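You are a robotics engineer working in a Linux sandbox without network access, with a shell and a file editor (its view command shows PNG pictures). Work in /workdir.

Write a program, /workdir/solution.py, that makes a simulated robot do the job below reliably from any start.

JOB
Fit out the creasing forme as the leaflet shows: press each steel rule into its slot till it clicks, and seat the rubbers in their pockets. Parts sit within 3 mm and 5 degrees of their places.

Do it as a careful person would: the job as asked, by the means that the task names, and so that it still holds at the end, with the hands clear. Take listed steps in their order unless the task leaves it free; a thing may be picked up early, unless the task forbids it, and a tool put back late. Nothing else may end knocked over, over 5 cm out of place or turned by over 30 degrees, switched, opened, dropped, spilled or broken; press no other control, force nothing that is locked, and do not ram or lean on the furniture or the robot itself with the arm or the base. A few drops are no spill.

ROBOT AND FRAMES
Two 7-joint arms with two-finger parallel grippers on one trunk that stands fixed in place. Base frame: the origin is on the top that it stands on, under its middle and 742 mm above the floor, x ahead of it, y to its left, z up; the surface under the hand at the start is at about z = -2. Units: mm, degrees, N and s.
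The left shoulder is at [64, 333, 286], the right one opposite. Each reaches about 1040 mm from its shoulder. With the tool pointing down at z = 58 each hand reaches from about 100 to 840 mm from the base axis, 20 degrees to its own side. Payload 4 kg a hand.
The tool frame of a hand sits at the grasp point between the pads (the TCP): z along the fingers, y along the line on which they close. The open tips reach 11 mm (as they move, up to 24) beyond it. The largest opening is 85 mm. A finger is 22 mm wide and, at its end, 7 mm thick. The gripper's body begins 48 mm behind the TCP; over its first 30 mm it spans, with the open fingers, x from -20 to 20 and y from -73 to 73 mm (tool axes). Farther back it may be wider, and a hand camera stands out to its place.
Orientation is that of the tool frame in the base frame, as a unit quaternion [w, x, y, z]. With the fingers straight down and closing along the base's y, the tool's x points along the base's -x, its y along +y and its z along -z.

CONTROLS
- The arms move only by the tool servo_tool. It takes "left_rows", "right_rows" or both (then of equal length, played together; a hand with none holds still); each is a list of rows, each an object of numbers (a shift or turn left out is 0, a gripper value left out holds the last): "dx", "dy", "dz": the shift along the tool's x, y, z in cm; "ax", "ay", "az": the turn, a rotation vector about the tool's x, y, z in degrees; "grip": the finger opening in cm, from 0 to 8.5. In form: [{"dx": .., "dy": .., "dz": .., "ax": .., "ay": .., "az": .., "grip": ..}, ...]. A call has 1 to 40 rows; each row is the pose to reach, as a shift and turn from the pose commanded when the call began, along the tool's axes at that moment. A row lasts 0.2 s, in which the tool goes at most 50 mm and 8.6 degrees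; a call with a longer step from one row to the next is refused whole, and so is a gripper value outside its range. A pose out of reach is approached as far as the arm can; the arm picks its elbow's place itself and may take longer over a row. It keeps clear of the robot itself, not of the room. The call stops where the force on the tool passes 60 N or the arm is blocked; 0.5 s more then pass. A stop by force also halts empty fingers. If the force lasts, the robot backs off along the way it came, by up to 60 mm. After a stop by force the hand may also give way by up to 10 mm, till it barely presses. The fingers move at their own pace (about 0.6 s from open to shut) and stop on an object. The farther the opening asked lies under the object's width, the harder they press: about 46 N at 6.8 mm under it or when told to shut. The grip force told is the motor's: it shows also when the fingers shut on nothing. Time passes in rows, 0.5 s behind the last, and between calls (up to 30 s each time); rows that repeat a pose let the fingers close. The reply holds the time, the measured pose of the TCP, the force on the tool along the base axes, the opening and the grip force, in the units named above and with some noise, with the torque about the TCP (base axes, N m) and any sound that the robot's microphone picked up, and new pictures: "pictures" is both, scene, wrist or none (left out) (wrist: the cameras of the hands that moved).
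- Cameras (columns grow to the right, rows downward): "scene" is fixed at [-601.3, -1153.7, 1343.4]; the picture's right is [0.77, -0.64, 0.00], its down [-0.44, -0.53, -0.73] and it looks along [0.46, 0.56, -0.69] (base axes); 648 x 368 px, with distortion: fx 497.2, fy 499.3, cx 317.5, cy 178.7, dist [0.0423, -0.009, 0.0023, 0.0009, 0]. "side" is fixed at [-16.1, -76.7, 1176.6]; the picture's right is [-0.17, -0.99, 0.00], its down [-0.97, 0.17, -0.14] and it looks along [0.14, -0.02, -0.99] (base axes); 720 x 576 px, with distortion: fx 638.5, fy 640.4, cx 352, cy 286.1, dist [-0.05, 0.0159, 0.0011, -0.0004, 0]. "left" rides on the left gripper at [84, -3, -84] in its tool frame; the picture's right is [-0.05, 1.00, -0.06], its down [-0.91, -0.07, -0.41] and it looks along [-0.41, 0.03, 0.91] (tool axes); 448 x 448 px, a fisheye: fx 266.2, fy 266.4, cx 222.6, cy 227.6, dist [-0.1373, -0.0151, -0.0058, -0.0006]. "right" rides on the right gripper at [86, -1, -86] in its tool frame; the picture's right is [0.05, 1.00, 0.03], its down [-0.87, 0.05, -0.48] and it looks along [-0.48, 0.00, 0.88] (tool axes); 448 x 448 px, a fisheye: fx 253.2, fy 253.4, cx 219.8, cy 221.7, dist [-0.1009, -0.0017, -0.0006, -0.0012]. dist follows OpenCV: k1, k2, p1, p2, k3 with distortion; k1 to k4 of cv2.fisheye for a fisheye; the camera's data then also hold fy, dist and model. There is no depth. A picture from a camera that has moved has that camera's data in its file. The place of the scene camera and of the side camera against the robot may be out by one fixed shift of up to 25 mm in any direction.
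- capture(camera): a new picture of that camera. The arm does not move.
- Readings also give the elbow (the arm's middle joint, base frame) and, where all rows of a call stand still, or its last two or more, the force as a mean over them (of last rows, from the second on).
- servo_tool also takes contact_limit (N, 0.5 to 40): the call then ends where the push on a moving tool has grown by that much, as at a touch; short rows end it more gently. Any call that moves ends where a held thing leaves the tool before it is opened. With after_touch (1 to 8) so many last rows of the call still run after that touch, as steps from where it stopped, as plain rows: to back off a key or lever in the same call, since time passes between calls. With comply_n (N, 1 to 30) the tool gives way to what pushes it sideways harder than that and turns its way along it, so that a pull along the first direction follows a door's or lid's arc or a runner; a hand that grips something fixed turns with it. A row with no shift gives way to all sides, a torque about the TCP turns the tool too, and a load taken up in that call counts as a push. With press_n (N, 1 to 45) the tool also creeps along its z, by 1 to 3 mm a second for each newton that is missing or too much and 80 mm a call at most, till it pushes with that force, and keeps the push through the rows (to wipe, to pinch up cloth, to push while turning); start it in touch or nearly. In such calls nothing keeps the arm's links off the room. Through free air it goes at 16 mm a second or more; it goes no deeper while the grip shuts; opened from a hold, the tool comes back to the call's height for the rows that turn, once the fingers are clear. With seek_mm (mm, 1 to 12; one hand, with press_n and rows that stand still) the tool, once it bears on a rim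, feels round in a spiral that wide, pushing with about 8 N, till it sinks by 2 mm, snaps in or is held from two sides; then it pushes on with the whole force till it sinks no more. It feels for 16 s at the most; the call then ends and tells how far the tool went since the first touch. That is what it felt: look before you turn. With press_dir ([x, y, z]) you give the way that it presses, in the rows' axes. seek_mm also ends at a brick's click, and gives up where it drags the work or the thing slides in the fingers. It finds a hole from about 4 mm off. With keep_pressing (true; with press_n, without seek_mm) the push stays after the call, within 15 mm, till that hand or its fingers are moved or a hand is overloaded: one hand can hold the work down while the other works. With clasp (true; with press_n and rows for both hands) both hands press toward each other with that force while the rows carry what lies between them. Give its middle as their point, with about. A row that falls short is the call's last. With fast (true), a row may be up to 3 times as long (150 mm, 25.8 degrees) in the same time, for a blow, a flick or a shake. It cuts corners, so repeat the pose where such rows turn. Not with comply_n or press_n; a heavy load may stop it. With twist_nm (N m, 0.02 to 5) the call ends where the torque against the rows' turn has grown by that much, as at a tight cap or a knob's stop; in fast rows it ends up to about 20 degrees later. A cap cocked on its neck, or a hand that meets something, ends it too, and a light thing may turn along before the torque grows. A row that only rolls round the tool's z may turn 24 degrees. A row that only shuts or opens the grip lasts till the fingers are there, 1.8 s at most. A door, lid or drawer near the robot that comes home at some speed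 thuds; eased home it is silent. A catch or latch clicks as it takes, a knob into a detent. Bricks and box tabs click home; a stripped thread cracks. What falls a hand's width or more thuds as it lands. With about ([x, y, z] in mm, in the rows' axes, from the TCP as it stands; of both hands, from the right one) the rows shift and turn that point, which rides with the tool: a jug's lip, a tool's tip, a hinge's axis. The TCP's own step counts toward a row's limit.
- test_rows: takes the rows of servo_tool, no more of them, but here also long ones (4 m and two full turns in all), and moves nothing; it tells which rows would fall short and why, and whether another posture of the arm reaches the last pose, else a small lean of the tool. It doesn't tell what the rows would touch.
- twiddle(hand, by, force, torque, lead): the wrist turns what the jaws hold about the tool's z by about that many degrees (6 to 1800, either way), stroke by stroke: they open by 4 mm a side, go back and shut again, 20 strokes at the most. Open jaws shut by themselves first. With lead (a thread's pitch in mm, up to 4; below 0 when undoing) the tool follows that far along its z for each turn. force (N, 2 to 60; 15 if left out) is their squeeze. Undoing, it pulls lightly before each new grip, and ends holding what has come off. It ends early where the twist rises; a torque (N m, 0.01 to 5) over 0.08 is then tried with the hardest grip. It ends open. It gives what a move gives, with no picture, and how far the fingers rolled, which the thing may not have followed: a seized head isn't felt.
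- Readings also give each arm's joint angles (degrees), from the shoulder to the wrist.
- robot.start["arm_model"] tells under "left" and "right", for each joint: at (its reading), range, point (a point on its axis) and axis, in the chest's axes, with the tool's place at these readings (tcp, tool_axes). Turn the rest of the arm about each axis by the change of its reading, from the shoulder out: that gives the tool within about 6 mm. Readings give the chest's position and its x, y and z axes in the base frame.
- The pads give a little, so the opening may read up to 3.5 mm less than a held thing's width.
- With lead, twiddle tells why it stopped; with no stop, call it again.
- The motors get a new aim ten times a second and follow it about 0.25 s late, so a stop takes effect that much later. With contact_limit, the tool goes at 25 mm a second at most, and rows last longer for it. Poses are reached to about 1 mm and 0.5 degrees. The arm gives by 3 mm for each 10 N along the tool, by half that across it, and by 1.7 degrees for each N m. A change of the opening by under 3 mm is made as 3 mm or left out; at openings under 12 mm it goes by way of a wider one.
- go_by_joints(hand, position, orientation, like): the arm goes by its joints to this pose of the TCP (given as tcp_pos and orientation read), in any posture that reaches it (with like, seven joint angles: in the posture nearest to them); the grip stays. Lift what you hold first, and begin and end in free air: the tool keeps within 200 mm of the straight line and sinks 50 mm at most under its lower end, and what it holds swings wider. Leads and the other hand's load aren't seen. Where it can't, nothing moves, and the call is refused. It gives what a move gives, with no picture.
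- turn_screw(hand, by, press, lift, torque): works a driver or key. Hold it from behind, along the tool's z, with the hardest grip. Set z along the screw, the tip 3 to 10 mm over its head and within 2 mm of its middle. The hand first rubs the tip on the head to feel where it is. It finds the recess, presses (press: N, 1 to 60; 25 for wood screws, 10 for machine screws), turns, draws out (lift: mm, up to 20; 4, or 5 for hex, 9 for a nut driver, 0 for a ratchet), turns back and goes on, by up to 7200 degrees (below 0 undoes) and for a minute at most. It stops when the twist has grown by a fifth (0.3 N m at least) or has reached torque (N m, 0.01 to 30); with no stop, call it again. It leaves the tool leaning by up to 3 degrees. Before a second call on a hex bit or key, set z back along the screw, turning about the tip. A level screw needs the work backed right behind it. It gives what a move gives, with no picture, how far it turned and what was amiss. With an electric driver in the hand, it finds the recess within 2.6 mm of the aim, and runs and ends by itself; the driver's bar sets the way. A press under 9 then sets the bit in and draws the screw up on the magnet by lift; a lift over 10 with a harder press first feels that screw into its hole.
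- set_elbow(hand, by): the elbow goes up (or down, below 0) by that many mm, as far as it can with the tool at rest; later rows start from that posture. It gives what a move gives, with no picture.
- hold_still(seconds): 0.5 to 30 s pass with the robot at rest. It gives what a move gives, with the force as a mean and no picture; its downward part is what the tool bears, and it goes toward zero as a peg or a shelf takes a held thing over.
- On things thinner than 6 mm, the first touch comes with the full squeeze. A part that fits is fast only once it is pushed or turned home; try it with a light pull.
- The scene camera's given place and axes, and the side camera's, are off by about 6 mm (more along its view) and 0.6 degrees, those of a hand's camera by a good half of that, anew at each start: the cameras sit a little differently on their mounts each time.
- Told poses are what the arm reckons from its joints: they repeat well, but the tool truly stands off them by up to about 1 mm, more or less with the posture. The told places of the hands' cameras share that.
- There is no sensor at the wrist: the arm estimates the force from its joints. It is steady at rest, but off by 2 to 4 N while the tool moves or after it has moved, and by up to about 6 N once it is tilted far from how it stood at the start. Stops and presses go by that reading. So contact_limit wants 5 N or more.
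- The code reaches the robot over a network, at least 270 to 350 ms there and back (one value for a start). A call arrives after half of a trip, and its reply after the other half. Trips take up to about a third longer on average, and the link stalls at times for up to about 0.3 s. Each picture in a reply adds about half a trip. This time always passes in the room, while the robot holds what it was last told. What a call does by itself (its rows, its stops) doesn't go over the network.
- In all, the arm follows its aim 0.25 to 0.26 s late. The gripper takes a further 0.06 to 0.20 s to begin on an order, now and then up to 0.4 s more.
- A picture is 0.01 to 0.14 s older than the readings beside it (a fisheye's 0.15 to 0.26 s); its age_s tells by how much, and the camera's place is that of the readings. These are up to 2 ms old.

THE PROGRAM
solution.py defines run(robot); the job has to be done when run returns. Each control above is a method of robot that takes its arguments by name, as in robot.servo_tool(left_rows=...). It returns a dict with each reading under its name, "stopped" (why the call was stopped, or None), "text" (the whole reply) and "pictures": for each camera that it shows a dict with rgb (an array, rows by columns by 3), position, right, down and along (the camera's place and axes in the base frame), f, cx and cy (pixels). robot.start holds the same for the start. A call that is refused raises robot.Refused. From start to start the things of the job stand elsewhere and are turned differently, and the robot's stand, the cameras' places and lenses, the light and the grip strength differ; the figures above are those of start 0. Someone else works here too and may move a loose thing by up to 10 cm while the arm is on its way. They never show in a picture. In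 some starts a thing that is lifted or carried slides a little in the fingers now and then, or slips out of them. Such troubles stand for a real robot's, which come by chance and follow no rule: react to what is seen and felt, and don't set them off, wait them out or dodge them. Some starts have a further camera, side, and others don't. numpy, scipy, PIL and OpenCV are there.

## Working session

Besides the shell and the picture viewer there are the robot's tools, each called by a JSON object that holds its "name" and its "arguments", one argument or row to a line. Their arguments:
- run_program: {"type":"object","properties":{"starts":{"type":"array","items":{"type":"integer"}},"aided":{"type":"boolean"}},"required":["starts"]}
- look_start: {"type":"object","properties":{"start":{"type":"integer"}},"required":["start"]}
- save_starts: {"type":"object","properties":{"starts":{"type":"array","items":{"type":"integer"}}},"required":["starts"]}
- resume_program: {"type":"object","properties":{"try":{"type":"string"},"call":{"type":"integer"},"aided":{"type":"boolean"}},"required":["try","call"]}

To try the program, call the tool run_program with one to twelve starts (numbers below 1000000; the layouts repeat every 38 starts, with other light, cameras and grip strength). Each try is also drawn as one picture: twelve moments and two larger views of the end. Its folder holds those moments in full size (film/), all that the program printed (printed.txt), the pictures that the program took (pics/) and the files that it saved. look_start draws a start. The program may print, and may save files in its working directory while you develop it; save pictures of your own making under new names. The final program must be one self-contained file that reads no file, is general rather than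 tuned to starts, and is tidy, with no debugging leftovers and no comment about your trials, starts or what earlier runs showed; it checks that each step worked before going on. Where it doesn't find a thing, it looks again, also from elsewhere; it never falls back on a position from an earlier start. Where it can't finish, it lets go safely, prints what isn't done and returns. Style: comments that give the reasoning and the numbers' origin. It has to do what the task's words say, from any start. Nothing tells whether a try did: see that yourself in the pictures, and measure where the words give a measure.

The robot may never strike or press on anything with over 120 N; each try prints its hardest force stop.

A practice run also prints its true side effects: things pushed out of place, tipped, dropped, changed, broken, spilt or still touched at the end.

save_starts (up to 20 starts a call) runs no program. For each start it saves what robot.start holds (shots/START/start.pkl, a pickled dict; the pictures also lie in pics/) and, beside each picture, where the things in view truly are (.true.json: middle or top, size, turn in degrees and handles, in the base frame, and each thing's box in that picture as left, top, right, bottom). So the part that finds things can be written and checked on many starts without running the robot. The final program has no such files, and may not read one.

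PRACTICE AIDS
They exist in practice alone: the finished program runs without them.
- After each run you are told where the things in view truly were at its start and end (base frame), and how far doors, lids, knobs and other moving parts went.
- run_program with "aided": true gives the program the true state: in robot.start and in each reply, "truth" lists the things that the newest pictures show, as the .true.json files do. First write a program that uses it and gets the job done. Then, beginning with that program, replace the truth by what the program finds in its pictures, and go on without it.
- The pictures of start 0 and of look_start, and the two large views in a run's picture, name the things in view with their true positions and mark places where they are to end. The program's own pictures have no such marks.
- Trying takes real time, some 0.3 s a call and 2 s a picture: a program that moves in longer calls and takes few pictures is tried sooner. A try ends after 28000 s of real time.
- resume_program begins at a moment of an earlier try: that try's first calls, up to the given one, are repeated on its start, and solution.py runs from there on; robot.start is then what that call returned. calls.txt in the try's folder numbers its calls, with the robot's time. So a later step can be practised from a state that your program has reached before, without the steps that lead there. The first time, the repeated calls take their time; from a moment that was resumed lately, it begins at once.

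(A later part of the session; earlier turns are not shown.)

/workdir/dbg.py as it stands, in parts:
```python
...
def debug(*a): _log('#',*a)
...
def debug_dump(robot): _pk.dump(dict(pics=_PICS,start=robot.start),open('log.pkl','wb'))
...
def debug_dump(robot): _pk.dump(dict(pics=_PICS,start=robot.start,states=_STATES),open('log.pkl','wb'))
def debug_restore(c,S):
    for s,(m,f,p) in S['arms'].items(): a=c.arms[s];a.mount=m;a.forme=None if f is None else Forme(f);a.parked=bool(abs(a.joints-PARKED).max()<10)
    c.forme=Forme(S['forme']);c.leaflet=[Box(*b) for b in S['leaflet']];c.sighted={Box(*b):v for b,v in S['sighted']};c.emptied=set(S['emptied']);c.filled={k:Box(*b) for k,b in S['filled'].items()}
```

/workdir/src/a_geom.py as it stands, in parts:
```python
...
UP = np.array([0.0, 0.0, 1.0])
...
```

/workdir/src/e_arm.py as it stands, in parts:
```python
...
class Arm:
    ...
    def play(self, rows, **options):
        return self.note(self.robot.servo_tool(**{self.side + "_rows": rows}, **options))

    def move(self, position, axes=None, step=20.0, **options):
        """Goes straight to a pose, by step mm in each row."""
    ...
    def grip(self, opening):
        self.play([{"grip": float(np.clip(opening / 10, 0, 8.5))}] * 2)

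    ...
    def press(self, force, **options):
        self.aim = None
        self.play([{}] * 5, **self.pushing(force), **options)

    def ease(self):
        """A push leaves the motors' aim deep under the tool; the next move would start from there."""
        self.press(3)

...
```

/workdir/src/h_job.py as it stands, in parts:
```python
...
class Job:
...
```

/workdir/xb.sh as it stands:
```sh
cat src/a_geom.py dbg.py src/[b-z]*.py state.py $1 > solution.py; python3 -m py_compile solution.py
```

```bash
cd /workdir && cat src/b_forme.py src/c1_leaflet.py src/c2_parts.py src/c3_strays.py
```

```text
# ---------------------------------------------------------------- the forme

# The kit at its nominal size, in mm; one common scale, measured on the forme, applies to all.
# The forme is a carton blank with panels 72 and 48 wide and 100 high. Its origin is the middle
# of the third long slot from the left, on the top face, x along that slot towards the leaflet.
SIZE = {"long": (92, 2, 23.3), "medium": (64, 2, 23.3), "short": (40, 2, 23.3),
        "red": (50, 12, 16), "green": (36, 12, 16)}
SEATS = {"long": [(0, y, 0) for y in (120, 48, 0, -72)],
         "medium": [(98, 84, 90), (50, 84, 90), (-50, -36, 90), (-98, -36, 90)],
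         "short": [(50, 24, 90), (-50, 24, 90), (50, -96, 90), (-50, -96, 90)],
         "red": [(0, y, 0) for y in (84, 24, -36, -96)],
         "green": [(74, 84, 90), (-74, -36, 90)]}
RULES, RUBBERS = ("long", "medium", "short"), ("red", "green")  # the leaflet's steps 2 to 6
NAME = {kind: kind + (" rule" if kind in RULES else " rubber") for kind in SEATS}
BOARD_THICKNESS, SLOT_DEPTH, POCKET_DEPTH = 18.0, 12.0, 3.0


def forme_probes():
    """Places where two facing edges of an opening can be measured: one row for each pair."""
    rows = []
    for kind, seats in SEATS.items():
        width = SIZE[kind][1] + 0.7
        for seat in seats:
            along, across = heading(seat[2]), heading(seat[2] + 90)
            # A bridge parts each long slot in two.
            pieces = [(25.1, 42.8), (-25.1, 42.8)] if kind == "long" else [(0, SIZE[kind][0] + 0.8)]
            for shift, length in pieces:
                middle = np.r_[seat[:2], 0] + shift * along
                rows.append((seat, middle, along, length / 2, 0.2 * width * across))
                for step in np.linspace(6 - length / 2, length / 2 - 6, int(length // 10)):
                    rows.append((seat, middle + step * along, across, width / 2, 4 * along))
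    seats, *columns = zip(*rows)
    return (seats, *map(np.array, columns))


PROBE_SEAT, PROBE_MIDDLE, PROBE_NORMAL, PROBE_HALF, PROBE_BREADTH = forme_probes()


class Forme:
    def __init__(self, pose):
        self.pose = np.array(pose, float)
        self.origin, self.yaw, self.scale = self.pose[:3], self.pose[3], self.pose[4]
        self.table = self.origin[2] - BOARD_THICKNESS * self.scale

    def point(self, x, y, z=0.0):
        return self.origin + self.scale * about_z(self.yaw) @ [x, y, z]

    def size(self, kind):
        return self.scale * np.array(SIZE[kind], float)

    def boxes(self):
        """The board, and the steel plate with its bolts that shows at both ends."""
        axes = about_z(self.yaw)
        return [Box(self.point(0, 4.5, -9), axes, self.scale * np.array([252, 292, 18])),
                Box(self.point(0, 4.5, -15), axes, self.scale * np.array([240, 314, 6]))]

    def seated(self, kind, seat):
        """Where a part is when it is home in a seat."""
        depth = SLOT_DEPTH if kind in RULES else POCKET_DEPTH
        return Box(self.point(*seat[:2], SIZE[kind][2] / 2 - depth),
                   about_z(self.yaw + seat[2]), self.size(kind), kind)

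    def measure(self, view, reach, filled=()):
        """Finds the openings' edges within reach (mm) of where this pose puts them.

        Edges count only in facing pairs at the right distance: that cancels the bias of blur
        and rejects whatever stands in front. Gives probe numbers, camera rays and mm per pixel.
        """
        axes = about_z(self.yaw)
        middle = self.origin + self.scale * PROBE_MIDDLE @ axes.T
        normal, half = PROBE_NORMAL @ axes.T, PROBE_HALF * self.scale
        breadth = np.linspace(-1, 1, 9)[:, None, None, None] * (PROBE_BREADTH @ axes.T)[:, None]
        grain = view.grain(middle, normal)
        step = (reach + 2 * grain) / 20
        offsets = half[:, None] + np.arange(-20, 21) * step[:, None]
        grey = view.rgb @ np.float32([0.6, 0.4, 0.0])
        good, found = grain < 2.5, []
        for sign in (1, -1):
            points = middle[:, None] + sign * offsets[..., None] * normal[:, None] + breadth
            profile = np.nan_to_num(view.sample(points, grey)).mean(0)
            index, slope = steepest(profile)
            wood = np.percentile(profile[:, -1], 75)
            good &= (slope * grain / step > 0.08 * wood) & (profile[:, -1] > 0.55 * wood)
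            found.append(half + (index - 20) * step)
        good &= abs(found[0] + found[1] - 2 * half) < 0.6 + 1.2 * grain
        ends = np.stack([middle + found[0][:, None] * normal, middle - found[1][:, None] * normal], 1)
        good &= [seat not in filled for seat in PROBE_SEAT]
        return np.flatnonzero(good), (ends[good] - view.place) @ view.axes, grain[good]

    def misses(self, view, measured):
        """By how many pixels the measured openings miss this pose."""
        probes, rays, grain = measured
        rays = rays @ view.axes.T
        points = (view.place + rays * (self.origin[2] - view.place[2]) / rays[..., 2:]).mean(1)
        local = (points - self.origin) @ about_z(self.yaw) - self.scale * PROBE_MIDDLE[probes]
        return (local * PROBE_NORMAL[probes]).sum(1) / grain

    def fitted(self, view, spread, reaches, filled=()):
        """The pose that suits one picture, each of its values held to this one by a spread."""
        forme = self
        for reach in reaches:
            measured = forme.measure(view, reach, filled)
            change = robust_fit(lambda x: Forme(self.pose + x).misses(view, measured), spread)
            forme = Forme(self.pose + change)
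        return forme


def spot_forme(view):
    """The forme's pose from the pattern of its six pockets in one picture, or None."""
    grid = plan_grid(13.0, 2.0)
    plan = np.nan_to_num(view.sample(grid))
    wood = cv2.morphologyEx(plan, cv2.MORPH_CLOSE, np.ones((13, 13)))
    dark = (plan[..., 0] < 0.6 * wood[..., 0]) & (wood[..., 0] > 1.15 * wood[..., 2])
    dark = ndimage.binary_opening(dark, np.ones((3, 3)))  # removes the slots
    spots = np.array([complex(*points.mean(0)[:2]) for points in blobs(dark, grid, 60, 260)])
    pockets = np.array([complex(*seat[:2]) for kind in RUBBERS for seat in SEATS[kind]])
    # As complex numbers, turn and scale are one factor. Five pockets also match the wrong way
    # round, so the slots have the last word.
    tried, best, most = set(), None, 45
    for (a, b), i in itertools.product(itertools.permutations(spots, 2), range(3)):
        factor = (b - a) / (pockets[i + 1] - pockets[i])
        if not 0.85 < abs(factor) < 1.17:
            continue
        apart = abs(a + factor * (pockets - pockets[i])[:, None] - spots)
        match = np.where(apart.min(1) < 7, apart.argmin(1), -1)
        if (match >= 0).sum() < 4 or tuple(match) in tried:
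            continue
        tried.add(tuple(match))
        factor, origin = np.polyfit(pockets[match >= 0], spots[match[match >= 0]], 1)
        forme = Forme([origin.real, origin.imag, 13.0, np.angle(factor, True), abs(factor)])
        forme = forme.fitted(view, [3, 3, 0.1, 1, 0.02], (3, 1.5))
        count = len(forme.measure(view, 1.5)[0])
        if count > most:
            best, most = forme, count
    return best


def calibrate(views, forme, height_spread):
    """Solves for a hand camera's mounting error and the forme's pose together.

    Pictures from different places and turns of the hand only agree for the right mounting.
    """
    # Mounting spreads are the stated ones: about 3.5 mm (more along the view) and 0.35 degrees.
    spread = [3.5, 3.5, 5, 0.35, 0.35, 0.35, 10, 10, height_spread, 2, 0.03]
    change = np.zeros(11)
    for first in (True, False):
        guess, measured = Forme(forme.pose + change[6:]), []
        for view in views:
            view.correct(change[:6])
            own = spot_forme(view) if first else guess
            if own is not None and abs(wrap(own.yaw - forme.yaw)) < 10:
                own = own.fitted(view, [1, 1, 1, 0.2, 0.002], (2.5,))
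                measured.append((view, own.measure(view, 1.5)))
        if not measured:
            raise Trouble("the hand's camera doesn't find the forme")

        def misses(x):
            return np.concatenate([Forme(forme.pose + x[6:]).misses(view.correct(x[:6]), edges)
                                   for view, edges in measured])
        change = robust_fit(misses, spread)
    left = misses(change)
    debug("calibration", change, len(left), np.median(abs(left)), [len(e[0]) for v, e in measured])
    if (abs(left) < 0.7).sum() < 200:
        raise Trouble("the hand's pictures of the forme don't agree")
    return change[:6], Forme(forme.pose + change[6:])


# ---------------------------------------------------------------- the leaflet

# The leaflet leans back at 60 degrees behind the forme. At nominal size its face is 446 by 330,
# and its eight tan drawings lie at these places (to the right of its middle, and up the face).
DRAWINGS = np.array([(-160, 222), (-53, 207), (54, 205), (162, 207),
                     (-160, 64), (-53, 64), (55, 78), (162, 73)], float)


def warmth(rgb):
    """Above zero for wood and red rubber, below for the bluish bench, whatever the brightness."""
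    return (rgb[..., 0] - rgb[..., 2]) / (rgb[..., 0] + rgb[..., 2] + 12)


def leaflet_points(forme, poses, spots):
    """Spots of the face for rows of poses: foot x, y and yaw in the forme's axes, and scale."""
    x, y, yaw, scale = np.moveaxis(poses, -1, 0)[..., None]
    level = x + 1j * y + scale * np.exp(1j * np.radians(yaw)) * (spots[:, 1] / 2 - 1j * spots[:, 0])
    points = np.stack([level.real, level.imag, scale * spots[:, 1] * np.sin(np.pi / 3)], -1)
    return forme.point(0, 0, -BOARD_THICKNESS) + points @ about_z(forme.yaw).T


def find_leaflet(views, forme):
    """Boxes that fill out the leaflet's stand, or None; the first one is its face."""
    ring = np.array([(np.cos(a), np.sin(a)) for a in np.arange(6) * np.pi / 3])
    spots = (DRAWINGS[:, None] + np.vstack([ring * [18, 11], ring * [50, 42]])).reshape(-1, 2)
    maps = [(view, cv2.GaussianBlur(warmth(view.rgb), (0, 0), 1.5)) for view in views]

    def drawings_seen(poses):
        """A drawing counts by how much warmer it is than the paper all round it."""
        points, total = leaflet_points(forme, poses, spots), 0
        for view, warm in maps:
            values = view.sample(points, warm).reshape(len(poses), len(DRAWINGS), 2, -1)
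            inner, outer = values[:, :, 0], values[:, :, 1]
            contrast = inner.mean(-1) - outer.mean(-1) - outer.std(-1) - inner.std(-1) / 2
            total += np.nan_to_num(contrast).clip(0, 0.3) / 0.15
        return np.sqrt(total).sum(1)
    guesses = np.random.default_rng(0).uniform([120, -170, -22, 0.8], [290, 170, 22, 1.2], (2500, 4))
    pose, seen = narrow_in(drawings_seen, guesses, [12, 12, 3, 0.04])
    debug("leaflet", pose, seen)
    if seen < 6:
        return None
    scale, level = pose[3], about_z(forme.yaw + pose[2])
    foot, middle = leaflet_points(forme, pose, np.array([(0, 0), (0, 165)]))
    face = Box(middle + level @ [3, 0, 0], level @ turn([0, 30, 0]), [6, 446 * scale, 330 * scale])
    # Behind the face: the foot plate, 210 deep, and the ribs on it, as steps.
    steps = [((105, 0, 4), (210, 446, 8)), ((130, 0, 40), (160, 420, 80)),
             ((160, 0, 85), (100, 420, 170)), ((175, 0, 125), (50, 420, 250))]
    return [face] + [Box(foot + scale * level @ centre, level, scale * np.array(size))
                     for centre, size in steps]


# ---------------------------------------------------------------- racks and loose parts

# The two wooden racks at nominal size, and where the rules stand in them.
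RACK_SIZE = {"long rack": (120, 140, 16), "mixed rack": (164, 144, 16)}
RACK_SLOTS = {"long rack": [("long", 0, y) for y in (-51, -17, 17, 51)],
              "mixed rack": [(kind, x, y) for kind, x in (("medium", 36), ("short", -50))
                             for y in (-54, -18, 18, 54)]}
RACK_FLOOR = 7.3  # height of a racked rule's foot over the bench


def tint(rgb, kind):
    """A hue measure that is highest on this kind of thing, and the brightness it was divided by."""
    red, green, blue = np.moveaxis(rgb, -1, 0)
    own, other = {"red": (red, green), "green": (green, np.maximum(red, blue))}.get(kind, (red, blue))
    brightness = (own + other + 12) / (1.5 if kind == "green" else 1)  # the green is a dull one
    return np.stack([(own - other) / brightness, brightness], -1)


def outline(box, eye):
    """Points along the box's outline as seen from the eye, and the way out of it at each."""
    points, normals = [], []
    facing = box.local(eye)
    for k, s, t in itertools.product(range(3), (-1, 1), (-1, 1)):
        i, j = (k + 1) % 3, (k + 2) % 3
        if (s * facing[i] > box.size[i] / 2) == (t * facing[j] > box.size[j] / 2):
            continue
        out = s * box.size[i] / 2 * box.axes[:, i] + t * box.size[j] / 2 * box.axes[:, j]
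        sight = box.centre + out - eye
        normal = np.cross(box.axes[:, k], sight / norm(sight))
        count = int(np.sqrt(box.size[k]) * norm(normal) * 1.5)
        for share in (np.arange(count) + 0.5) / max(count, 1) - 0.5:
            points.append(box.centre + out + 0.8 * share * box.size[k] * box.axes[:, k])
            normals.append(normal / norm(normal) * np.sign(normal @ out))
    return np.array(points), np.array(normals)


def outline_edges(view, colour, box, screens, reach):
    """Finds a colour's edge within reach (mm) of a box's outline.

    Gives a row for each edge point, in pixels: how far a shift and a turn of the box move it, and
    how far out it was found. Also gives how many points should have been found.
    """
    points, normals = outline(box, view.place)
    grain = view.grain(points, normals)
    step = (reach + 2 * grain) / 20
    probes = points[:, None] + (np.arange(-20, 21) * step[:, None])[..., None] * normals[:, None]
    hue, brightness = np.moveaxis(np.nan_to_num(view.sample(probes, colour)), -1, 0)
    shown = brightness.all(1) & view.shows(points, screens, 0.7)
    index, slope = steepest(-hue)
    # The hue tells which edge it is, but leans to its darker side; the amount of colour doesn't.
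    fine = steepest((hue[:, -4:].mean(1, keepdims=True) - hue) * brightness)[0]
    offset = (index - 20) * step + np.clip((fine - index) * step, -grain, grain)
    rows = np.c_[normals, np.radians(np.cross(points - box.centre, normals)), offset] / grain[:, None]
    return rows[shown & (slope * grain / step > 0.025)], max(shown.sum(), 0.6 * len(shown))


def fit_outline(views, box, screens=(), reaches=(7, 4, 2, 2), loose=False):
    """Shifts and turns a box until its outline lies on its colour's edge in all pictures.

    Only a loose box may also rise and tilt. Gives the box and the share of its outline that fits.
    """
    colours, found = [tint(view.rgb, box.kind) for view in views], 0.0
    for reach in reaches:
        rows, expected = zip(*(outline_edges(view, colour, box, screens, reach)
                               for view, colour in zip(views, colours)))
        rows = np.vstack(rows)
        if len(rows) < 0.4 * sum(expected):
            return box, 0.0

        def misses(x):
            """Blur moves all of a colour edge outwards or inwards alike: the last unknown."""
            return rows[:, 6] - rows[:, :6] @ x[:6] - x[6]
        change = robust_fit(misses, np.r_[reach * np.array([1, 1, loose, 3 * loose, 3 * loose, 3]), 0.2])
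        box = Box(box.centre + change[:3], turn(change[3:6]) @ box.axes, box.size, box.kind)
        found = (abs(misses(change)) < 0.8).sum() / sum(expected)
    box.bloat = change[6]  # debug
    return box, found * (abs(change[6]) < 1.3)


def racked_rules(rack):
    """The rules of a full rack."""
    scale = rack.size[2] / RACK_SIZE[rack.kind][2]
    height = RACK_FLOOR + (SIZE["long"][2] - RACK_SIZE[rack.kind][2]) / 2
    return [Box(rack.centre + scale * rack.axes @ [x, y, height], rack.axes,
                scale * np.array(SIZE[kind]), kind) for kind, x, y in RACK_SLOTS[rack.kind]]


def patch_box(points, forme, size, kind):
    """A box of a nominal size on the bench, lengthwise in the rectangle round a patch."""
    (x, y), sides, angle = cv2.minAreaRect(points[:, :2].astype(np.float32))
    size = forme.scale * np.array(size)
    axes = about_z(angle + 90 * (sides[0] < sides[1]))
    return Box([x, y, forme.table + size[2] / 2], axes, size, kind)


def lines_between(view, rack):
    """How much shows where only the medium rules' slots reach: tells the mixed rack's ends apart."""
    rows = [y for kind, _, y in RACK_SLOTS["mixed rack"] if kind == "medium"]
    spots = np.array([[(x, y + side, 8) for x in range(8, 28, 3) for y in rows] for side in (0, -12, 12)])
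    red = np.nan_to_num(view.sample(rack.centre + rack.size[2] / 16 * spots @ rack.axes.T))[..., 0]
    return np.mean(abs(np.log((red[0] + 5) / (red[1:].mean(0) + 5))))


def spot_racks(view, forme, screens):
    """The racks that a picture shows, each with the share of its outline that was found."""
    grid = plan_grid(forme.table + 11, 2.5)
    mask = view.sample(grid, cv2.GaussianBlur(warmth(view.rgb), (0, 0), 0.8)) > 0.17
    mask[mask] = view.shows(grid[mask], screens, 3)
    # Filling covers the rules; opening drops a rubber that touches the rack.
    mask = ndimage.binary_fill_holes(ndimage.binary_closing(mask)).astype(np.uint8)
    mask = cv2.morphologyEx(mask, cv2.MORPH_OPEN, cv2.getStructuringElement(cv2.MORPH_ELLIPSE, (17, 17)))
    found = []
    for points in blobs(mask, grid, 1700, 6000):
        rack, share = max((fit_outline([view], patch_box(points, forme, size, kind).moved(0, yaw), screens)
                           for kind, size in RACK_SIZE.items() for yaw in (0, 90)), key=lambda fit: fit[1])
        if share > 0.75:
            found.append((max(rack, rack.moved(0, 180), key=lambda box: lines_between(view, box)), share))
    return found


def rubber_patches(view, forme, kind, screens):
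    """A first guess at a rubber on the bench for each patch of its colour that isn't screened."""
    grid = plan_grid(forme.table + 11, 2.5)
    hue = np.nan_to_num(view.sample(grid, cv2.GaussianBlur(tint(view.rgb, kind)[..., 0], (0, 0), 0.8)))
    ground = cv2.morphologyEx(hue, cv2.MORPH_OPEN, np.ones((17, 17)))
    peak = cv2.dilate(hue, np.ones((7, 7)))
    mask = (2 * hue > peak + ground) & (peak - ground > 0.13) & (peak > (0.27 if kind == "red" else 0.1))
    mask[mask] = view.shows(grid[mask], screens)
    return [patch_box(points, forme, SIZE[kind], kind) for points in blobs(mask, grid, 30, 500)]


def spot_rubbers(view, forme, screens):
    """The rubbers that stand on the bench, each with the share of its outline that was found."""
    fits = [fit_outline([view], guess, screens) for kind in RUBBERS
            for guess in rubber_patches(view, forme, kind, screens)]
    return [(rubber, share) for rubber, share in fits if share > 0.65]


# ---------------------------------------------------------------- parts that have fallen

def fallen_rubbers(views, forme, kind, screens, known):
    """Rubbers other than the known ones, however they lie; the first view is from above."""
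    found = []
    for guess in rubber_patches(views[0], forme, kind, known):
        sight = views[0].place - guess.centre
        starts = [Box(guess.centre + rise * sight / sight[2], guess.axes @ turn(swing), guess.size, kind)
                  for rise in (0, 9, 18) for swing in ([0, 0, 0], [60, 0, 0], [120, 0, 0], [0, 90, 0])]
        rubber, share = max((fit_outline(views, start, screens, (8, 6, 4, 2, 2), True) for start in starts),
                            key=lambda fit: fit[1])
        debug("fallen rubber", rubber.centre, rubber.axes[2], share)
        if share > 0.6:
            found.append(rubber.levelled())
    return found


def shades(view):
    """Brightness and two hues on scales where light doesn't matter; hue counts more than shadow."""
    red, green, blue = np.moveaxis(np.log(cv2.GaussianBlur(view.rgb, (0, 0), 0.8) + 15), -1, 0)
    return np.stack([(red + green + blue) / 6, red - blue, 2 * green - red - blue], -1)


def face_axes(poses):
    """A flat rule's pose is the middle of its upper face, its yaw and two tilts."""
    return Rotation.from_euler("ZYX", poses[..., 3:], degrees=True).as_matrix()


def plate_score(views, size, gap):
    """Rates poses by how well they frame an even grey rectangle, looking a gap (mm) to each side.

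    Steel mirrors the room, so it has no colour of its own; on the bench it's only a little duller.
    """
    length, _, width = size
    spots = []
    for out, across, sign in itertools.product((-gap, gap), (False, True), (1, -1)):
        for share in (-0.36, -0.14, 0.14, 0.36):  # none at the long rule's notch
            spots.append((share * length, sign * (width / 2 + out), 0) if across
                         else (sign * (length / 2 + out), share * width, 0))
    images = [shades(view) for view in views]

    def score(poses):
        points, total = poses[:, None, :3] + np.array(spots) @ face_axes(poses).swapaxes(1, 2), 0
        for view, image in zip(views, images):
            inner, outer = np.split(view.sample(points, image), 2, axis=1)
            own = inner.mean(1, keepdims=True)
            contrast = norm(outer - inner) / (norm(inner - own).mean(1, keepdims=True) + 0.02)
            sides = (contrast / (contrast + 2)).reshape(-1, 4, 4).mean(2)
            grey = (own[:, 0, 1] < 0.25) & (abs(own[:, 0, 2]) < 0.3)
            total += np.nan_to_num(grey * (sides.mean(1) + sides.min(1)) / 2)
        return total / len(views)
    return score


def fit_plate(views, kind, size, guesses, loose):
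    """The flat rule near the best of some poses, or None. Rules score over 0.5, clutter 0.3."""
    spread = np.array([2, 2, 3 * loose, 4, 5 * loose, 10 * loose])
    pose = narrow_in(plate_score(views, size, 3.5), guesses, spread, 100)[0]
    pose, score = narrow_in(plate_score(views, size, 1.6), pose[None], spread / 2, 40)
    debug("plate", pose, score)
    if score < 0.4:
        return None
    axes = face_axes(pose)
    # The notch marks a long rule's foot. The others look alike both ways, so that is left to trial.
    spots = pose[:3] + np.array([(0, 7, 0), (0, -7, 0), (13, 0, 0), (-13, 0, 0)]) @ axes.T
    colours = np.array([view.sample(spots, shades(view)) for view in views])
    odd = np.nansum(norm(colours[:, :2] - colours[:, 2:].mean(1, keepdims=True)), 0)
    foot_first = turn([90 if odd[0] > odd[1] else -90, 0, 0])
    return Box(pose[:3] - axes[:, 2], axes @ foot_first, size, kind).levelled()


def fallen_rule(views, forme, kind, near):
    """The rule that lies or leans within 13 cm of a spot, on the bench or on anything there."""
    offsets = np.random.default_rng(0).uniform([-130, -130, 0, 0, 0, 0], [130, 130, 30, 180, 0, 0], (150000, 6))
    return fit_plate(views, kind, forme.size(kind), offsets + [*near[:2], forme.table, 0, 0, 0], True)


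def refit(view, thing, screens):
    """A rack or loose part where one picture shows it, close to its known place; else None."""
    lying = thing.resting()
    if thing.kind not in RULES:
        seen, share = fit_outline([view], thing, screens)
        debug("SEEN", seen.centre - thing.centre, seen.yaw - thing.yaw, share, getattr(seen, "bloat", 0))
        return seen if share > 0.55 else None
    if lying.size[2] > lying.size[1]:
        return thing  # it stands in a slot of the forme
    pose = np.r_[lying.centre + lying.axes[:, 2], Rotation.from_matrix(lying.axes).as_euler("ZYX", True)]
    seen = fit_plate([view], thing.kind, thing.size, pose[None], False)
    return seen and thing.moved(seen.centre - thing.centre, wrap(seen.yaw - thing.yaw, 180))


def stands(views, rule):
    """Whether a rule stands in a slot: from aside, its face then hides the wood behind it."""
    spots = np.array([(x, 0, z) for x in (-0.3, -0.15, 0, 0.15, 0.3) for z in (0.25, 0.38)])
    points = rule.centre + (spots * rule.size) @ rule.axes.T
    grey = []
    for view in views:
        _, aside, above = rule.local(view.place)
        if 0.3 < abs(aside) / above < 1.1 and view.shows(points, ()).all():
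            grey.append(np.mean(warmth(view.sample(points)) < 0.13))
    debug("stands", rule.centre, grey)
    return min(grey, default=0) > 0.65
```

```bash
cd /workdir && cat dbg.py lg.py mkstate.py x4.py ed.py; ls runs; cat off.py
```

```text
import pickle as _pk, time as _time, inspect as _insp, sys as _sys
np.set_printoptions(precision=2,suppress=True,linewidth=200)
_PICS=[];_N=[-2]
import builtins as _b,os as _os
_LOG=None if _os.environ.get('OFFLINE') else open('log.txt','w')
def _log(*a): _b.print(*a,file=_LOG,flush=True)
def print(*a):
    _log(*(('!!',) if _LOG else ()),*a)
    if _LOG: _b.print(*a)
def debug(*a): _log('#',*a)
def _who():
    f=_sys._getframe(2);o=[]
    while f and len(o)<3:
        if f.f_code.co_name not in('note','play','look','<module>','run','<listcomp>','_run_code','_run_module_as_main'): o.append(f.f_code.co_name)
        f=f.f_back
    return '<'.join(o)
def debug_reply(arm,r):
    _N[0]+=1
    _log(' ',_N[0],r['clock'],arm.side[0],_who(),arm.position,'y%.1f t%.0f'%(yaw_of(arm.axes[:,0]),np.degrees(np.arccos(min(1,-arm.axes[2,2])))),'g',arm.opening,round(r[arm.side+'_grip_force']),'F',np.round(r[arm.side+'_ft_force']).astype(int),(r['stopped'] or '')[:70],r.get('heard') or '')
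def debug_picture(arm,r):
    _N[0]+=1
    p=dict(r['pictures'][arm.side]);p['rgb']=cv2.imencode('.png',p['rgb'])[1];T=r.get('truth')
    _PICS.append(dict(screens=[_bx(b) for b in arm.screens()],side=arm.side,pic=p,mount=arm.mount.copy(),who=_who(),position=arm.position,axes=arm.axes,opening=arm.opening,forme=None if arm.forme is None else arm.forme.pose,truth=T,call=_N[0]))
    s=''
    for t in T or []:
        d=(np.array(t['centre'])-arm.position)@arm.axes
        if norm(d-[0,0,24])<30: s+=' HELD %s %s yaw %.0f tilt %s'%(t['name'][:5],d,wrap(t['yaw']-yaw_of(arm.axes[:,0]),90),t['tilt'])
    _log(' ',_N[0],'picture',len(_PICS)-1,_who(),s)
def debug_dump(robot): _pk.dump(dict(pics=_PICS,start=robot.start),open('log.pkl','wb'))
_STATES={}
def _bx(b): return (b.centre,b.axes,b.size,b.kind)
def _state(c): return dict(arms={s:(a.mount,a.forme and a.forme.pose,a.parked) for s,a in c.arms.items()},forme=c.forme.pose,leaflet=[_bx(b) for b in c.leaflet],sighted=[(_bx(b),v) for b,v in c.sighted.items()],emptied=set(c.emptied),filled={k:_bx(b) for k,b in c.filled.items()})
def debug_state(c): _STATES[_N[0]]=_state(c);_log('# STATE',_N[0])
def debug_dump(robot): _pk.dump(dict(pics=_PICS,start=robot.start,states=_STATES),open('log.pkl','wb'))
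def debug_restore(c,S):
    for s,(m,f,p) in S['arms'].items(): a=c.arms[s];a.mount=m;a.forme=None if f is None else Forme(f);a.parked=bool(abs(a.joints-PARKED).max()<10)
    c.forme=Forme(S['forme']);c.leaflet=[Box(*b) for b in S['leaflet']];c.sighted={Box(*b):v for b,v in S['sighted']};c.emptied=set(S['emptied']);c.filled={k:Box(*b) for k,b in S['filled'].items()}
import sys,re
# lg.py run from to [filter]
r=sys.argv[1];a,b=int(sys.argv[2]),int(sys.argv[3]);flt=sys.argv[4] if sys.argv[4:] else None;n=0
for l in open(f'runs/{r}/log.txt'):
    m=re.match(r'\s+(-?\d+) ',l)
    if m: n=int(m.group(1))
    if not a<=n<=b or l.startswith('# route 0 0 0') or l.startswith('# STATE'): continue
    if flt and not re.search(flt,l): continue
    l=re.sub(r'\s+',' ',l).replace('[ ','[').replace(' ]',']').replace('<fit_one','').replace('<do_step','').replace('<fit_all','')
    l=re.sub(r'stopped( in row \d+)? \(\w+ hand\):','STOP',l);l=re.sub(r'STOP the force on the tool changed.*','TOUCH',l)
    if m: l=re.sub(r'^ (\d+) [\d.]+ ',r'\1 ',l)
    elif flt: l='%d %s'%(n,l)
    print(l.strip()[:150])
from off import *
import off,base64
off.debug=off.debug_reply=lambda *a:None
L=load(sys.argv[1])
if L.get('states'):
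    k=max(k for k in L['states'] if k<=int(sys.argv[2])) if sys.argv[2:] else min(L['states']);S=L['states'][k]
else:
    L=cal(sys.argv[1])
    class R: start=L['start']
    c=Cell(R);P=[p for p in L['pics'] if p['forme'] is None]
    for p in L['pics']:
        if p['forme'] is not None: a=c.arms[p['side']];a.mount=p['mount'];c.forme=a.forme=Forme(p['forme'])
    c.leaflet=find_leaflet([p['view'] for p in P],c.forme)
    for p in P: c.take_in(p['view'],p['f'])
    S=off._state(c)
open('state.py','w').write('import base64 as _b64\n_S=_pk.loads(_b64.b64decode(%r))\n'%base64.b64encode(pickle.dumps(S)))
def run(robot):
  try:
    j=Job(robot);c=j.cell;debug_restore(c,_S)
    a=c.arms['left'];f=a.forme;rule=c.things('short')[0];L,_,W=rule.size
    for ends,shift,roll,pitch,dyaw in [(1,7,0,0,0),(1,-7,0,0,0),(1,0,1.5,0,0),(1,0,-1.5,0,0),(1,0,0,12,0),(1,0,0,0,5),(0,19,0,0,0),(0,-19,0,0,0),(0,19,2,0,0),(0,19,-2,0,0),(0,19,0,2,0),(0,19,0,-2,0),(0,19,0,0,5),(0,0,0,12,0)]:
        w=L if ends else W;slack=10
        a.grip(w+slack);v=a.look();rule=refit(v,rule,[]) or fit_plate([v],'short',rule.size,np.random.default_rng(0).uniform([-60,-60,0,0,0,0],[60,60,0,180,0,0],(20000,6))+[*rule.centre+UP,0,0,0],False)
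        yaw=min((rule.yaw+90*ends+k for k in (0,180)),key=lambda y:abs(wrap(y-yaw_of(a.axes[:,0])-30)))
        pos,ax=tips_at(np.r_[rule.centre[:2],f.table]+shift*heading(yaw),yaw+dyaw,pitch,roll,w+slack)
        a.move(pos+60*UP,ax);a.settle(pos+5*UP,ax);a.touch(pos-6*UP,ax);z=a.position[2];ext=tip_reach(w)-tip_reach(w+slack);t=turn_of(ax.T@a.axes)
        a.grip(w-4.5)
        g=a.opening;dz=a.position[2]-z;t2=turn_of(ax.T@a.axes)
        r=a.move(pos+20*UP,ax,3)
        debug('RESULT',ends,shift,roll,pitch,dyaw,'gap %.1f touch %.1f rise %.1f'%(g-w,z-pos[2],dz-ext),t,t2,a.holds)
        if a.holds: a.move(pos+4*UP,ax,10);a.grip(w+10)
        a.move(pos+60*UP,ax)
  finally: debug_dump(robot)
def sub(f,a,b):
    f='src/'+f if not f.startswith('dbg') else f
    s=open(f).read();assert s.count(a)==1,(f,a,s.count(a));open(f,'w').write(s.replace(a,b))
def between(f,a,b,new):
    f='src/'+f;s=open(f).read();i=s.index(a);j=s.index(b,i+1) if b else len(s);open(f,'w').write(s[:i]+new+s[j:])
004_start1
005_start1
006_start1
007_start1
008_start1
009_start2
009_start4
010_start10
010_start19
010_start20
010_start23
010_start26
010_start5
011_start3
011_start5
012_start3
013_start3
014_start3
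015_start3
016_start3
017_start3
018_start10
018_start18
018_start2
018_start4
018_start5
018_start7
019_start10
020_start10
import os,glob
os.environ['OFFLINE']='1'
exec(open('src/a_geom.py').read());exec(open('dbg.py').read())
for _f in sorted(glob.glob('src/[b-z]*.py')): exec(compile(open(_f).read(),_f,'exec'))
from lib import start,truth,mont,pickle
import time,sys
def load(r):
    L=pickle.load(open(f'runs/{r}/log.pkl','rb'))
    for p in L['pics']:
        if p['pic']['rgb'].ndim<3: p['pic']['rgb']=cv2.imdecode(p['pic']['rgb'],1)
        p['view']=View(p['pic'],[Box(*b) for b in p.get('screens',[])]).correct(p['mount'])
    return L
def bgr(a): return np.nan_to_num(a).clip(0,255).astype(np.uint8)[...,::-1].copy()
def label(im,s,c=(0,255,255)): cv2.putText(im,str(s),(3,14),0,.5,c,1);return im
def draw_box(im,v,b,c=(0,255,255),z=1,o=(0,0)):
    for k in range(3):
        for s in itertools.product((-1,1),repeat=2):
            t=np.linspace(-1,1,12);P=np.zeros((12,3));P[:,k]=t;P[:,(k+1)%3]=s[0];P[:,(k+2)%3]=s[1]
            px=v.pixels(b.centre+(P*b.size/2)@b.axes.T);px=px[px[:,0]>-900]
            if len(px)>1: cv2.polylines(im,[np.int32(((px-o+.5)*z-.5)*16)],False,c,1,cv2.LINE_AA,4)
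def cal(r):
    L=load(r);out={}
    for side in MIRROR:
        P=[p for p in L['pics'] if p['side']==side]
        if not P: continue
        if P[-1]['forme'] is not None: out[side]=P[-1]['mount'],Forme(P[-1]['forme'])
        else:
            V=[View(p['pic']) for p in P]
            f=max([(len(f.measure(v,1.5)[0]),k,f) for k,v in enumerate(V) for f in [spot_forme(v)] if f])[2]
            out[side]=calibrate(V,f,8)
    for p in L['pics']:
        p['view']=View(p['pic'],[Box(*b) for b in p.get('screens',[])]).correct(out[p['side']][0]);p['f']=out[p['side']][1]
    return L
def kind_of(t):
    n=t['name']
    for k in RULES:
        if n.startswith(k): return k
    if n.startswith('ej'): return 'red' if max(t['size'])>43 else 'green'
def true_parts(T,s):
    out=[]
    for t in T:
        k=kind_of(t)
        if k: out.append(Box(t['centre'],about_z(t['yaw']+(90 if k in('long','red') else 0)),s*np.array(SIZE[k]),k))
    return out
def true_racks(parts,f):
    out=[];s=f.scale
    P=[p for p in parts if p.kind=='long']
    if len(P)==4: out.append(Box(np.r_[np.mean([p.centre for p in P],0)[:2],f.table+8*s],P[0].axes,s*np.array(RACK_SIZE['long rack']),'long rack'))
    P=[p for p in parts if p.kind=='medium'];Q=[p for p in parts if p.kind=='short']
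    if len(P)==4 and Q:
        c=np.mean([p.centre for p in P],0);ax=P[0].axes
        if (Q[0].centre-c)@ax[:,0]>0: ax=about_z(180)@ax
        out.append(Box(np.r_[(c-36*s*ax[:,0])[:2],f.table+8*s],ax,s*np.array(RACK_SIZE['mixed rack']),'mixed rack'))
    return out
```

```bash
cd /workdir && grep -n "no way there" -B4 -A3 runs/018_start*/log.txt | cut -c1-260; grep -n -i "refus\|no way" runs/018_start*/calls.txt | cut -c1-400 | head; sed -n 250,260p runs/018_start7/calls.txt | cut -c1-300
```

```text
runs/018_start10/log.txt-412-# route 0.2 0.5 0 12.09847659846011
runs/018_start10/log.txt-413-  274 656.3 l leg<travel<put [186.1 525.2 150.1] y-90.8 t22 g 1.9 58 F [ 0 -1 -1]  
runs/018_start10/log.txt-414-  275 660.1 l leg<leg<leg [398.3 623.4 151. ] y-81.6 t17 g 1.9 59 F [ 0  2 -3]  
runs/018_start10/log.txt-415-  276 663.8 l leg<leg<leg [654.7 425.6 267.5] y-86.7 t49 g 1.9 58 F [ 0 -2 -3]  
runs/018_start10/log.txt:416:!! Setback with a short rule: it found no way there; nothing moved
runs/018_start10/log.txt-417-  277 674.9 l move<let_go<do_step [655.1 426.3  34.3] y-86.5 t49 g 1.9 58 F [-2 -2 -4] stopped in row 37 (left hand): the force on the tool changed by as muc 
runs/018_start10/log.txt-418-  278 676.1 l grip<let_go<do_step [654.7 426.1  34.2] y-86.6 t49 g 10.1 0 F [-1 -2 -4]  
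runs/018_start10/log.txt-419-  279 678.6 l move<back_off<let_go [653.6 425.4 108.4] y-86.6 t49 g 10.1 0 F [-2 -2 -3]  
--
runs/018_start5/log.txt-299-  197 470.2 l leg<leg<travel [155.3 712.9 453.1] y76.0 t0 g 32.5 0 F [1 2 1]  
runs/018_start5/log.txt-300-# route 0.5 0 0 9.31559367056854
runs/018_start5/log.txt-301-  198 472.6 r leg<travel<put [491.4 -45.3 373.3] y-179.9 t79 g 1.9 77 F [ 1  2 -2]  
runs/018_start5/log.txt-302-  199 478.9 r leg<leg<travel [473.3  89.9 184.4] y-82.0 t48 g 1.9 76 F [1 2 1]  
runs/018_start5/log.txt:303:!! Setback with a long rule: it found no way there; nothing moved
runs/018_start5/log.txt-304-  200 486.1 r move<let_go<do_step [473.2  90.   48.8] y-82.0 t48 g 1.9 76 F [1 0 3] stopped in row 31 (right hand): the force on the tool changed by as mu 
runs/018_start5/log.txt-305-  201 487.8 r grip<let_go<do_step [473.3  90.1  48.8] y-82.0 t48 g 9.9 0 F [2 0 2]  
runs/018_start5/log.txt-306-  202 489.8 r move<back_off<let_go [473.5  89.9 101.2] y-82.0 t48 g 9.9 0 F [ 2  0 -1]  
--
runs/018_start5/log.txt-554-  352 874.6 l leg<travel<make_room_for [234.2 -34.1 219.3] y178.2 t45 g 32.5 0 F [ 0 -1  1]  
runs/018_start5/log.txt-555-  353 879.0 l leg<leg<travel [447.7 384.1 315.8] y-39.0 t27 g 32.5 0 F [-2  1  2]  
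runs/018_start5/log.txt-556-  354 883.3 l leg<leg<travel [155.5 713.1 453.2] y76.1 t0 g 32.5 0 F [0 1 0]  
runs/018_start5/log.txt-557-# route 0 0.06 0 9.317055413402429
runs/018_start5/log.txt:558:!! Setback with a long rule: it found no way there; nothing moved
runs/018_start5/log.txt-559-  355 888.6 r move<let_go<do_step [349.5 -23.5  67.7] y-142.9 t81 g 1.9 76 F [1 0 0] stopped in row 21 (right hand): the force on the tool changed by as mu 
runs/018_start5/log.txt-560-  356 890.3 r grip<let_go<do_step [349.4 -23.8  68.1] y-143.0 t81 g 9.9 0 F [2 1 1]  
runs/018_start5/log.txt-561-  357 891.9 r move<back_off<let_go [349.3 -24.1 100.9] y-143.3 t82 g 9.9 0 F [ 0  2 -1]  
--
runs/018_start7/log.txt-358-  253 597.7 r move<take<fit_one [ 243.  -443.5   56.1] y79.6 t20 g 2.1 62 F [2 0 0]  
runs/018_start7/log.txt-359-  254 599.5 r move<take<fit_one [ 242.7 -442.9  102.8] y79.6 t20 g 2.1 61 F [3 2 0]  
runs/018_start7/log.txt-360-# route 0.06 0.06 0 15.78515719361451
runs/018_start7/log.txt-361-  255 600.7 r leg<travel<put [ 253.9 -458.7  115.6] y79.9 t19 g 2.1 61 F [1 1 0]  
runs/018_start7/log.txt:362:!! Setback with a short rule: it found no way there; nothing moved
runs/018_start7/log.txt-363-  256 606.4 r move<let_go<do_step [ 253.6 -458.    51.7] y79.9 t19 g 2.1 61 F [2 1 2] stopped in row 23 (right hand): the force on the tool changed by as mu 
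runs/018_start7/log.txt-364-  257 607.8 r grip<let_go<do_step [ 253.6 -458.1   51.6] y79.9 t19 g 10.1 0 F [2 0 1]  
runs/018_start7/log.txt-365-  258 609.6 r move<back_off<let_go [ 253.2 -458.2  101. ] y79.9 t19 g 10.1 0 F [2 0 0]  
250 592.2 s servo_tool
251 594.2 s servo_tool
252 595.9 s servo_tool
253 597.7 s servo_tool
254 599.5 s servo_tool
255 600.7 s go_by_joints
256 606.4 s servo_tool
257 607.8 s servo_tool
258 609.6 s servo_tool
259 611.2 s go_by_joints
260 613.2 s servo_tool
```

View /workdir/start0/pics/000_side.png

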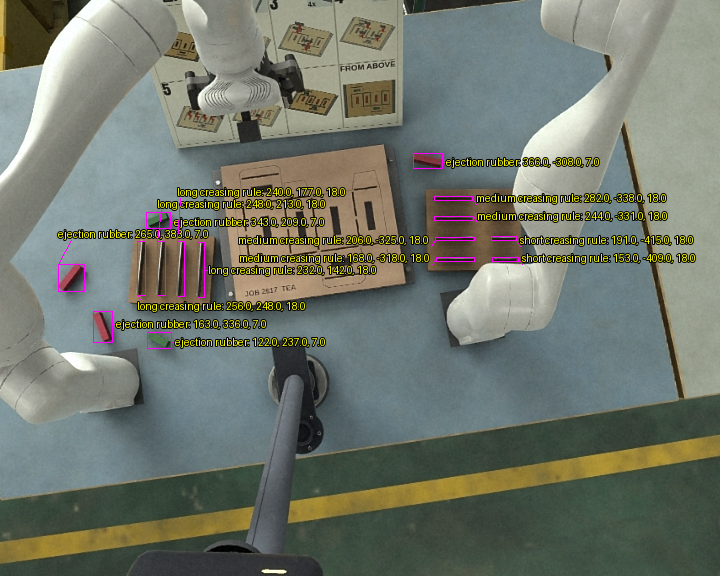

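```bash
cd /workdir && python3 lg.py 018_start5 48 125 | grep -v "leg<\|route" ; python3 lg.py 018_start7 0 900 "press_home" | head -50
```

```text
48 r move<settle<take [299.8 310.7 53.7] y-6.2 t0 g 13.9 0 F [2 0 1]
49 r move<settle<take [300.1 311.1 38.8] y-6.2 t0 g 13.9 0 F [1 0 2]
50 r grip<take [300.1 311. 38.4] y-6.2 t0 g 1.9 77 F [1 0 2]
51 r move<take [299.8 311. 53.7] y-6.2 t0 g 1.9 76 F [2 1 -3]
52 r move<take [300. 310.6 97.9] y-6.2 t0 g 1.9 76 F [1 1 -2]
54 picture 15 put HELD long [-0.38 0.95 28.2] yaw -1 tilt 0
# SEAT (0, 120, 0) [0.16 0.52 -0.]
55 r move<settle<put [352.3 104.3 54.3] y-0.6 t0 g 1.9 77 F [1 0 -1]
56 r move<touch<put [351.8 104.2 47.8] y-0.6 t0 g 1.9 77 F [1 0 2] TOUCH
57 r press<put [351.9 104.1 39.2] y-0.5 t0 g 1.9 76 F [2 0 2] STOP it sank and bears again, or is held fro
# SHORT long 10.698353740177929 2.0983537401779344 [-0.01 0.77 -2.1]
58 r press<press_home<put [352. 104.2 38.9] y-0.5 t0 g 1.9 77 F [-1 -5 20]
59 r press<press_home<put [351.9 104.1 37.9] y-0.5 t0 g 1.9 77 F [-6 -10 32] snap
60 r press<ease<press_home [351.9 104. 37.9] y-0.5 t0 g 1.9 76 F [-2 -1 2]
61 r grip<put [352.7 104.2 37.2] y-0.3 t0 g 13.9 0 F [1 2 2]
62 r move<put [352.2 104.4 52.6] y-0.3 t0 g 13.9 0 F [1 0 -3]
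63 r move<put [351.4 104.6 97.9] y-0.5 t0 g 13.9 0 F [3 1 -1]
# PLAN long right [296.5 278.9 11.] [0. 0. 1.] 0 0 0 [0. 0. 27.42] 13.897772789067378
64 r grip<take [351.1 104.7 97.1] y-0.3 t0 g 13.9 0 F [2 0 -1]
66 picture 16 take
# SEEN [-0.23 0.33 0.] 0.10549983581858502 1.0 0.12017513568058574
67 r move<settle<take [296. 279.5 54.] y-6.3 t0 g 13.9 0 F [-1 1 1]
68 r move<settle<take [296. 279. 38.6] y-6.3 t0 g 13.9 0 F [0 1 0]
69 r grip<take [296. 279. 38.7] y-6.3 t0 g 1.9 77 F [0 2 0]
70 r move<take [296.2 279.4 53.4] y-6.3 t0 g 1.9 77 F [1 -1 -1]
71 r move<take [296.5 278.9 99.4] y-6.3 t0 g 1.9 76 F [-1 1 -2]
73 picture 17 put HELD long [0.31 0.19 28.2] yaw -1 tilt 0
# SEAT (0, 48, 0) [0.51 -0.12 -0.]
74 r move<settle<put [351.6 35.6 54.7] y-0.5 t0 g 1.9 76 F [1 2 -2]
75 r move<touch<put [351.3 36.3 48.2] y-0.5 t0 g 1.9 77 F [1 0 0] TOUCH
76 r press<put [350.2 35.8 39.4] y-0.5 t0 g 1.9 77 F [2 0 2] STOP it sank and bears again, or is held fro
# SHORT long 10.79852887172106 1.9985288717210565 [-1.07 0.37 -2.]
77 r press<press_home<put [350.7 35.9 39.2] y-0.5 t0 g 1.9 76 F [-2 -4 20]
78 r press<press_home<put [350.7 35.9 39.1] y-0.5 t0 g 1.9 77 F [-4 -7 32]
79 r press<press_home<put [350.2 35.8 38.2] y-0.6 t0 g 1.9 76 F [-7 -11 44] snap
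80 r press<ease<press_home [350.3 35.5 38.1] y-0.6 t0 g 1.9 77 F [2 0 3]
81 r grip<put [350.3 35.5 36.9] y-0.6 t0 g 13.9 0 F [1 -1 -1]
82 r move<put [351.2 35.8 52.5] y-0.6 t0 g 13.9 0 F [1 -1 -2]
83 r move<put [350.6 36.5 96.6] y-0.5 t0 g 13.9 0 F [1 0 0]
# PLAN long right [292.83 247.15 11.] [0. 0. 1.] 0 0 0 [0. 0. 27.42] 13.897772789067378
84 r grip<take [350.6 36.5 96.8] y-0.5 t0 g 13.9 0 F [1 1 0]
87 picture 18 take
# SEEN [-0.09 -0.17 0.] -0.12181616142664442 1.0 -0.06262343901850302
88 r move<settle<take [292.6 247. 54.4] y-6.0 t0 g 13.9 0 F [1 1 3]
89 r move<settle<take [292.8 247.2 38.3] y-6.0 t0 g 13.9 0 F [0 -1 0]
90 r grip<take [292.7 247. 38.4] y-6.0 t0 g 1.9 77 F [0 -1 0]
91 r move<take [293.4 246.8 53.1] y-6.0 t0 g 1.9 76 F [0 1 -1]
92 r move<take [292.9 246.7 99.4] y-6.0 t0 g 1.9 77 F [0 0 -2]
94 picture 19 put HELD long [-0.73 1.15 28.1] yaw -0 tilt 0
# SEAT (0, 0, 0) [0.02 -0.46 -0.]
95 r move<settle<put [350.8 -9.9 54.4] y-0.2 t0 g 1.9 77 F [0 1 0]
96 r move<touch<put [350.6 -9.7 39.] y-0.3 t0 g 1.9 77 F [-1 1 2] TOUCH
# SHORT long 1.8964449192016772 1.8964449192016772 [0.04 0.15 -1.9]
97 r press<press_home<put [350.6 -9.5 38.9] y-0.3 t0 g 1.9 76 F [-4 -2 19]
98 r press<press_home<put [350.6 -9.5 38.8] y-0.3 t0 g 1.9 77 F [-6 -5 32]
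99 r press<press_home<put [350.5 -9.4 38.7] y-0.3 t0 g 1.9 77 F [-9 -7 45]
100 r press<ease<press_home [350.6 -9.6 39.] y-0.5 t0 g 1.9 76 F [-2 1 1]
101 r grip<put [350.5 -9.9 38.1] y-0.5 t0 g 13.9 0 F [1 1 1]
102 r move<put [350.7 -9.6 53.2] y-0.5 t0 g 13.9 0 F [0 2 -1]
103 r move<put [350.5 -9.4 96.7] y-0.5 t0 g 13.9 0 F [0 2 0]
104 r grip<press_on_edge<put [350.4 -9.5 96.9] y-0.5 t0 g 0.0 66 F [0 1 -2]
105 r move<settle<press_on_edge [350.5 -6.4 56.3] y-0.5 t0 g 0.0 66 F [0 1 -1]
106 r move<touch<press_on_edge [350.9 -6.4 46.5] y-0.5 t0 g 0.0 66 F [1 1 2] TOUCH
107 r press<press_home<press_on_edge [351.1 -5.6 45.9] y-0.5 t0 g 0.0 66 F [-3 -1 20]
108 r press<press_home<press_on_edge [351.1 -5.6 45.7] y-0.5 t0 g 0.0 66 F [-5 -4 32]
109 r press<press_home<press_on_edge [350.9 -5.9 45.1] y-0.3 t0 g 0.0 66 F [-8 -7 44]
110 r press<ease<press_home [350.9 -6.4 46.5] y-0.3 t0 g 0.0 67 F [0 1 0]
111 r move<press_on_edge<put [350.4 -6.7 104.5] y-0.3 t0 g 0.0 66 F [0 1 0]
!! Setback with a long rule: a rule doesn't click, so it is taken to be upside down
112 r move<back_off<let_go [350.4 -6.8 104.5] y-0.3 t0 g 0.0 66 F [0 1 0]
# PLAN long right [350.56 -9.55 9.71] [0. 0. -1.] 180 0 0 [0. -0. -27.42] 13.890751554826592
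113 r grip<take [350.4 -6.8 104.4] y-0.3 t0 g 13.9 0 F [0 1 0]
115 picture 20 take
116 r move<settle<take [350.5 -9.7 53.4] y-0.3 t0 g 13.9 0 F [1 0 0]
117 r move<settle<take [351.1 -9.5 37.3] y-0.3 t0 g 13.9 0 F [1 1 2]
118 r grip<take [351.1 -9.9 37.2] y-0.3 t0 g 1.9 76 F [1 0 2]
119 r move<take [350.3 -9.5 51.3] y-0.3 t0 g 1.9 77 F [0 2 -3]
120 r move<take [350.4 -9. 97.8] y-0.3 t0 g 0.0 43 F [-1 -1 -2]
!! Setback with a long rule: a part slipped as it was lifted
121 r move<back_off<let_go [350.4 -9.1 97.5] y-0.3 t0 g 0.0 66 F [-1 -1 -2] STOP the held thing left the tool; the comma
123 r grip<look_at<look_round [291.3 -9.5 126.4] y0.1 t15 g 85.2 0 F [3 1 0]
124 picture 21 look_at<look_round<look_for_rule
57 r press<ease<press_home [320.1 36. 39.3] y-5.3 t0 g 2.1 62 F [2 0 3]
75 r press<press_home<put [313. -37.6 39.4] y-5.2 t0 g 2.1 62 F [-2 -4 19] snap
76 r press<ease<press_home [313.1 -37.6 39.4] y-5.2 t0 g 2.1 62 F [0 -1 4]
93 r press<ease<press_home [309. -86.7 38.9] y-5.2 t0 g 2.1 62 F [1 0 2]
109 r press<press_home<put [302.9 -160.8 39.7] y-5.2 t0 g 2.1 62 F [-1 -2 20] snap
110 r press<ease<press_home [302.9 -160.8 39.7] y-5.2 t0 g 2.1 62 F [1 -1 4]
133 l press<ease<press_home [367.2 -14.3 40.1] y84.5 t45 g 2.1 61 F [-5 6 3]
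150 l press<press_home<put [417.2 -10.2 39.2] y84.6 t0 g 2.1 61 F [-5 2 21] snap
151 l press<ease<press_home [417.2 -10.1 39.2] y84.6 t0 g 2.1 62 F [-1 -2 3]
171 l press<press_home<put [254.6 -118.9 38.7] y-95.4 t0 g 2.1 61 F [-3 6 20] snap
172 l press<ease<press_home [254.7 -118.9 38.7] y-95.4 t0 g 2.1 61 F [-1 0 1]
191 l press<ease<press_home [205.7 -115.5 38.5] y84.6 t0 g 2.1 62 F [-3 0 2]
212 l press<ease<press_home [352.1 -183. 41.6] y-95.0 t20 g 2.1 61 F [1 0 2]
238 r press<press_home<put [361.7 -76.3 40.] y85.2 t45 g 2.1 61 F [0 -2 20] snap
239 r press<ease<press_home [361.7 -76.2 40.1] y84.9 t45 g 2.1 61 F [2 0 4]
291 l press<ease<press_home [249.7 -174.7 41.6] y-95.5 t20 g 2.1 61 F [0 0 3]
359 l press<ease<press_home [260.3 -56.8 38.8] y-95.1 t0 g 2.1 61 F [-2 3 1]
```

```bash
cd /workdir && python3 mkstate.py 018_start5 96 && cat > x5.py <<'E'
def run(robot):
  try:
    j=Job(robot);c=j.cell;debug_restore(c,_S)
    a=c.arms['right']
    a.press(20)
    r=a.play([{}]*2)
    for f in (30,30,40,40,46,50,54,54,54):
        F=np.array(r['right_ft_force'])
        s=((F-f*UP)*[0.2,0.2,0.4])@a.axes/10
        r=a.play([dict(zip(('dx','dy','dz'),(s*k).tolist())) for k in (0.33,0.66,1,1,1)])
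        debug('STEP',f,s*10)
        if a.clicked: break
    a.ease();a.grip(14);a.move(a.position+15*UP,step=4)
  finally: debug_dump(robot)
E
sh xb.sh x5.py
```

```text
(no output)
```

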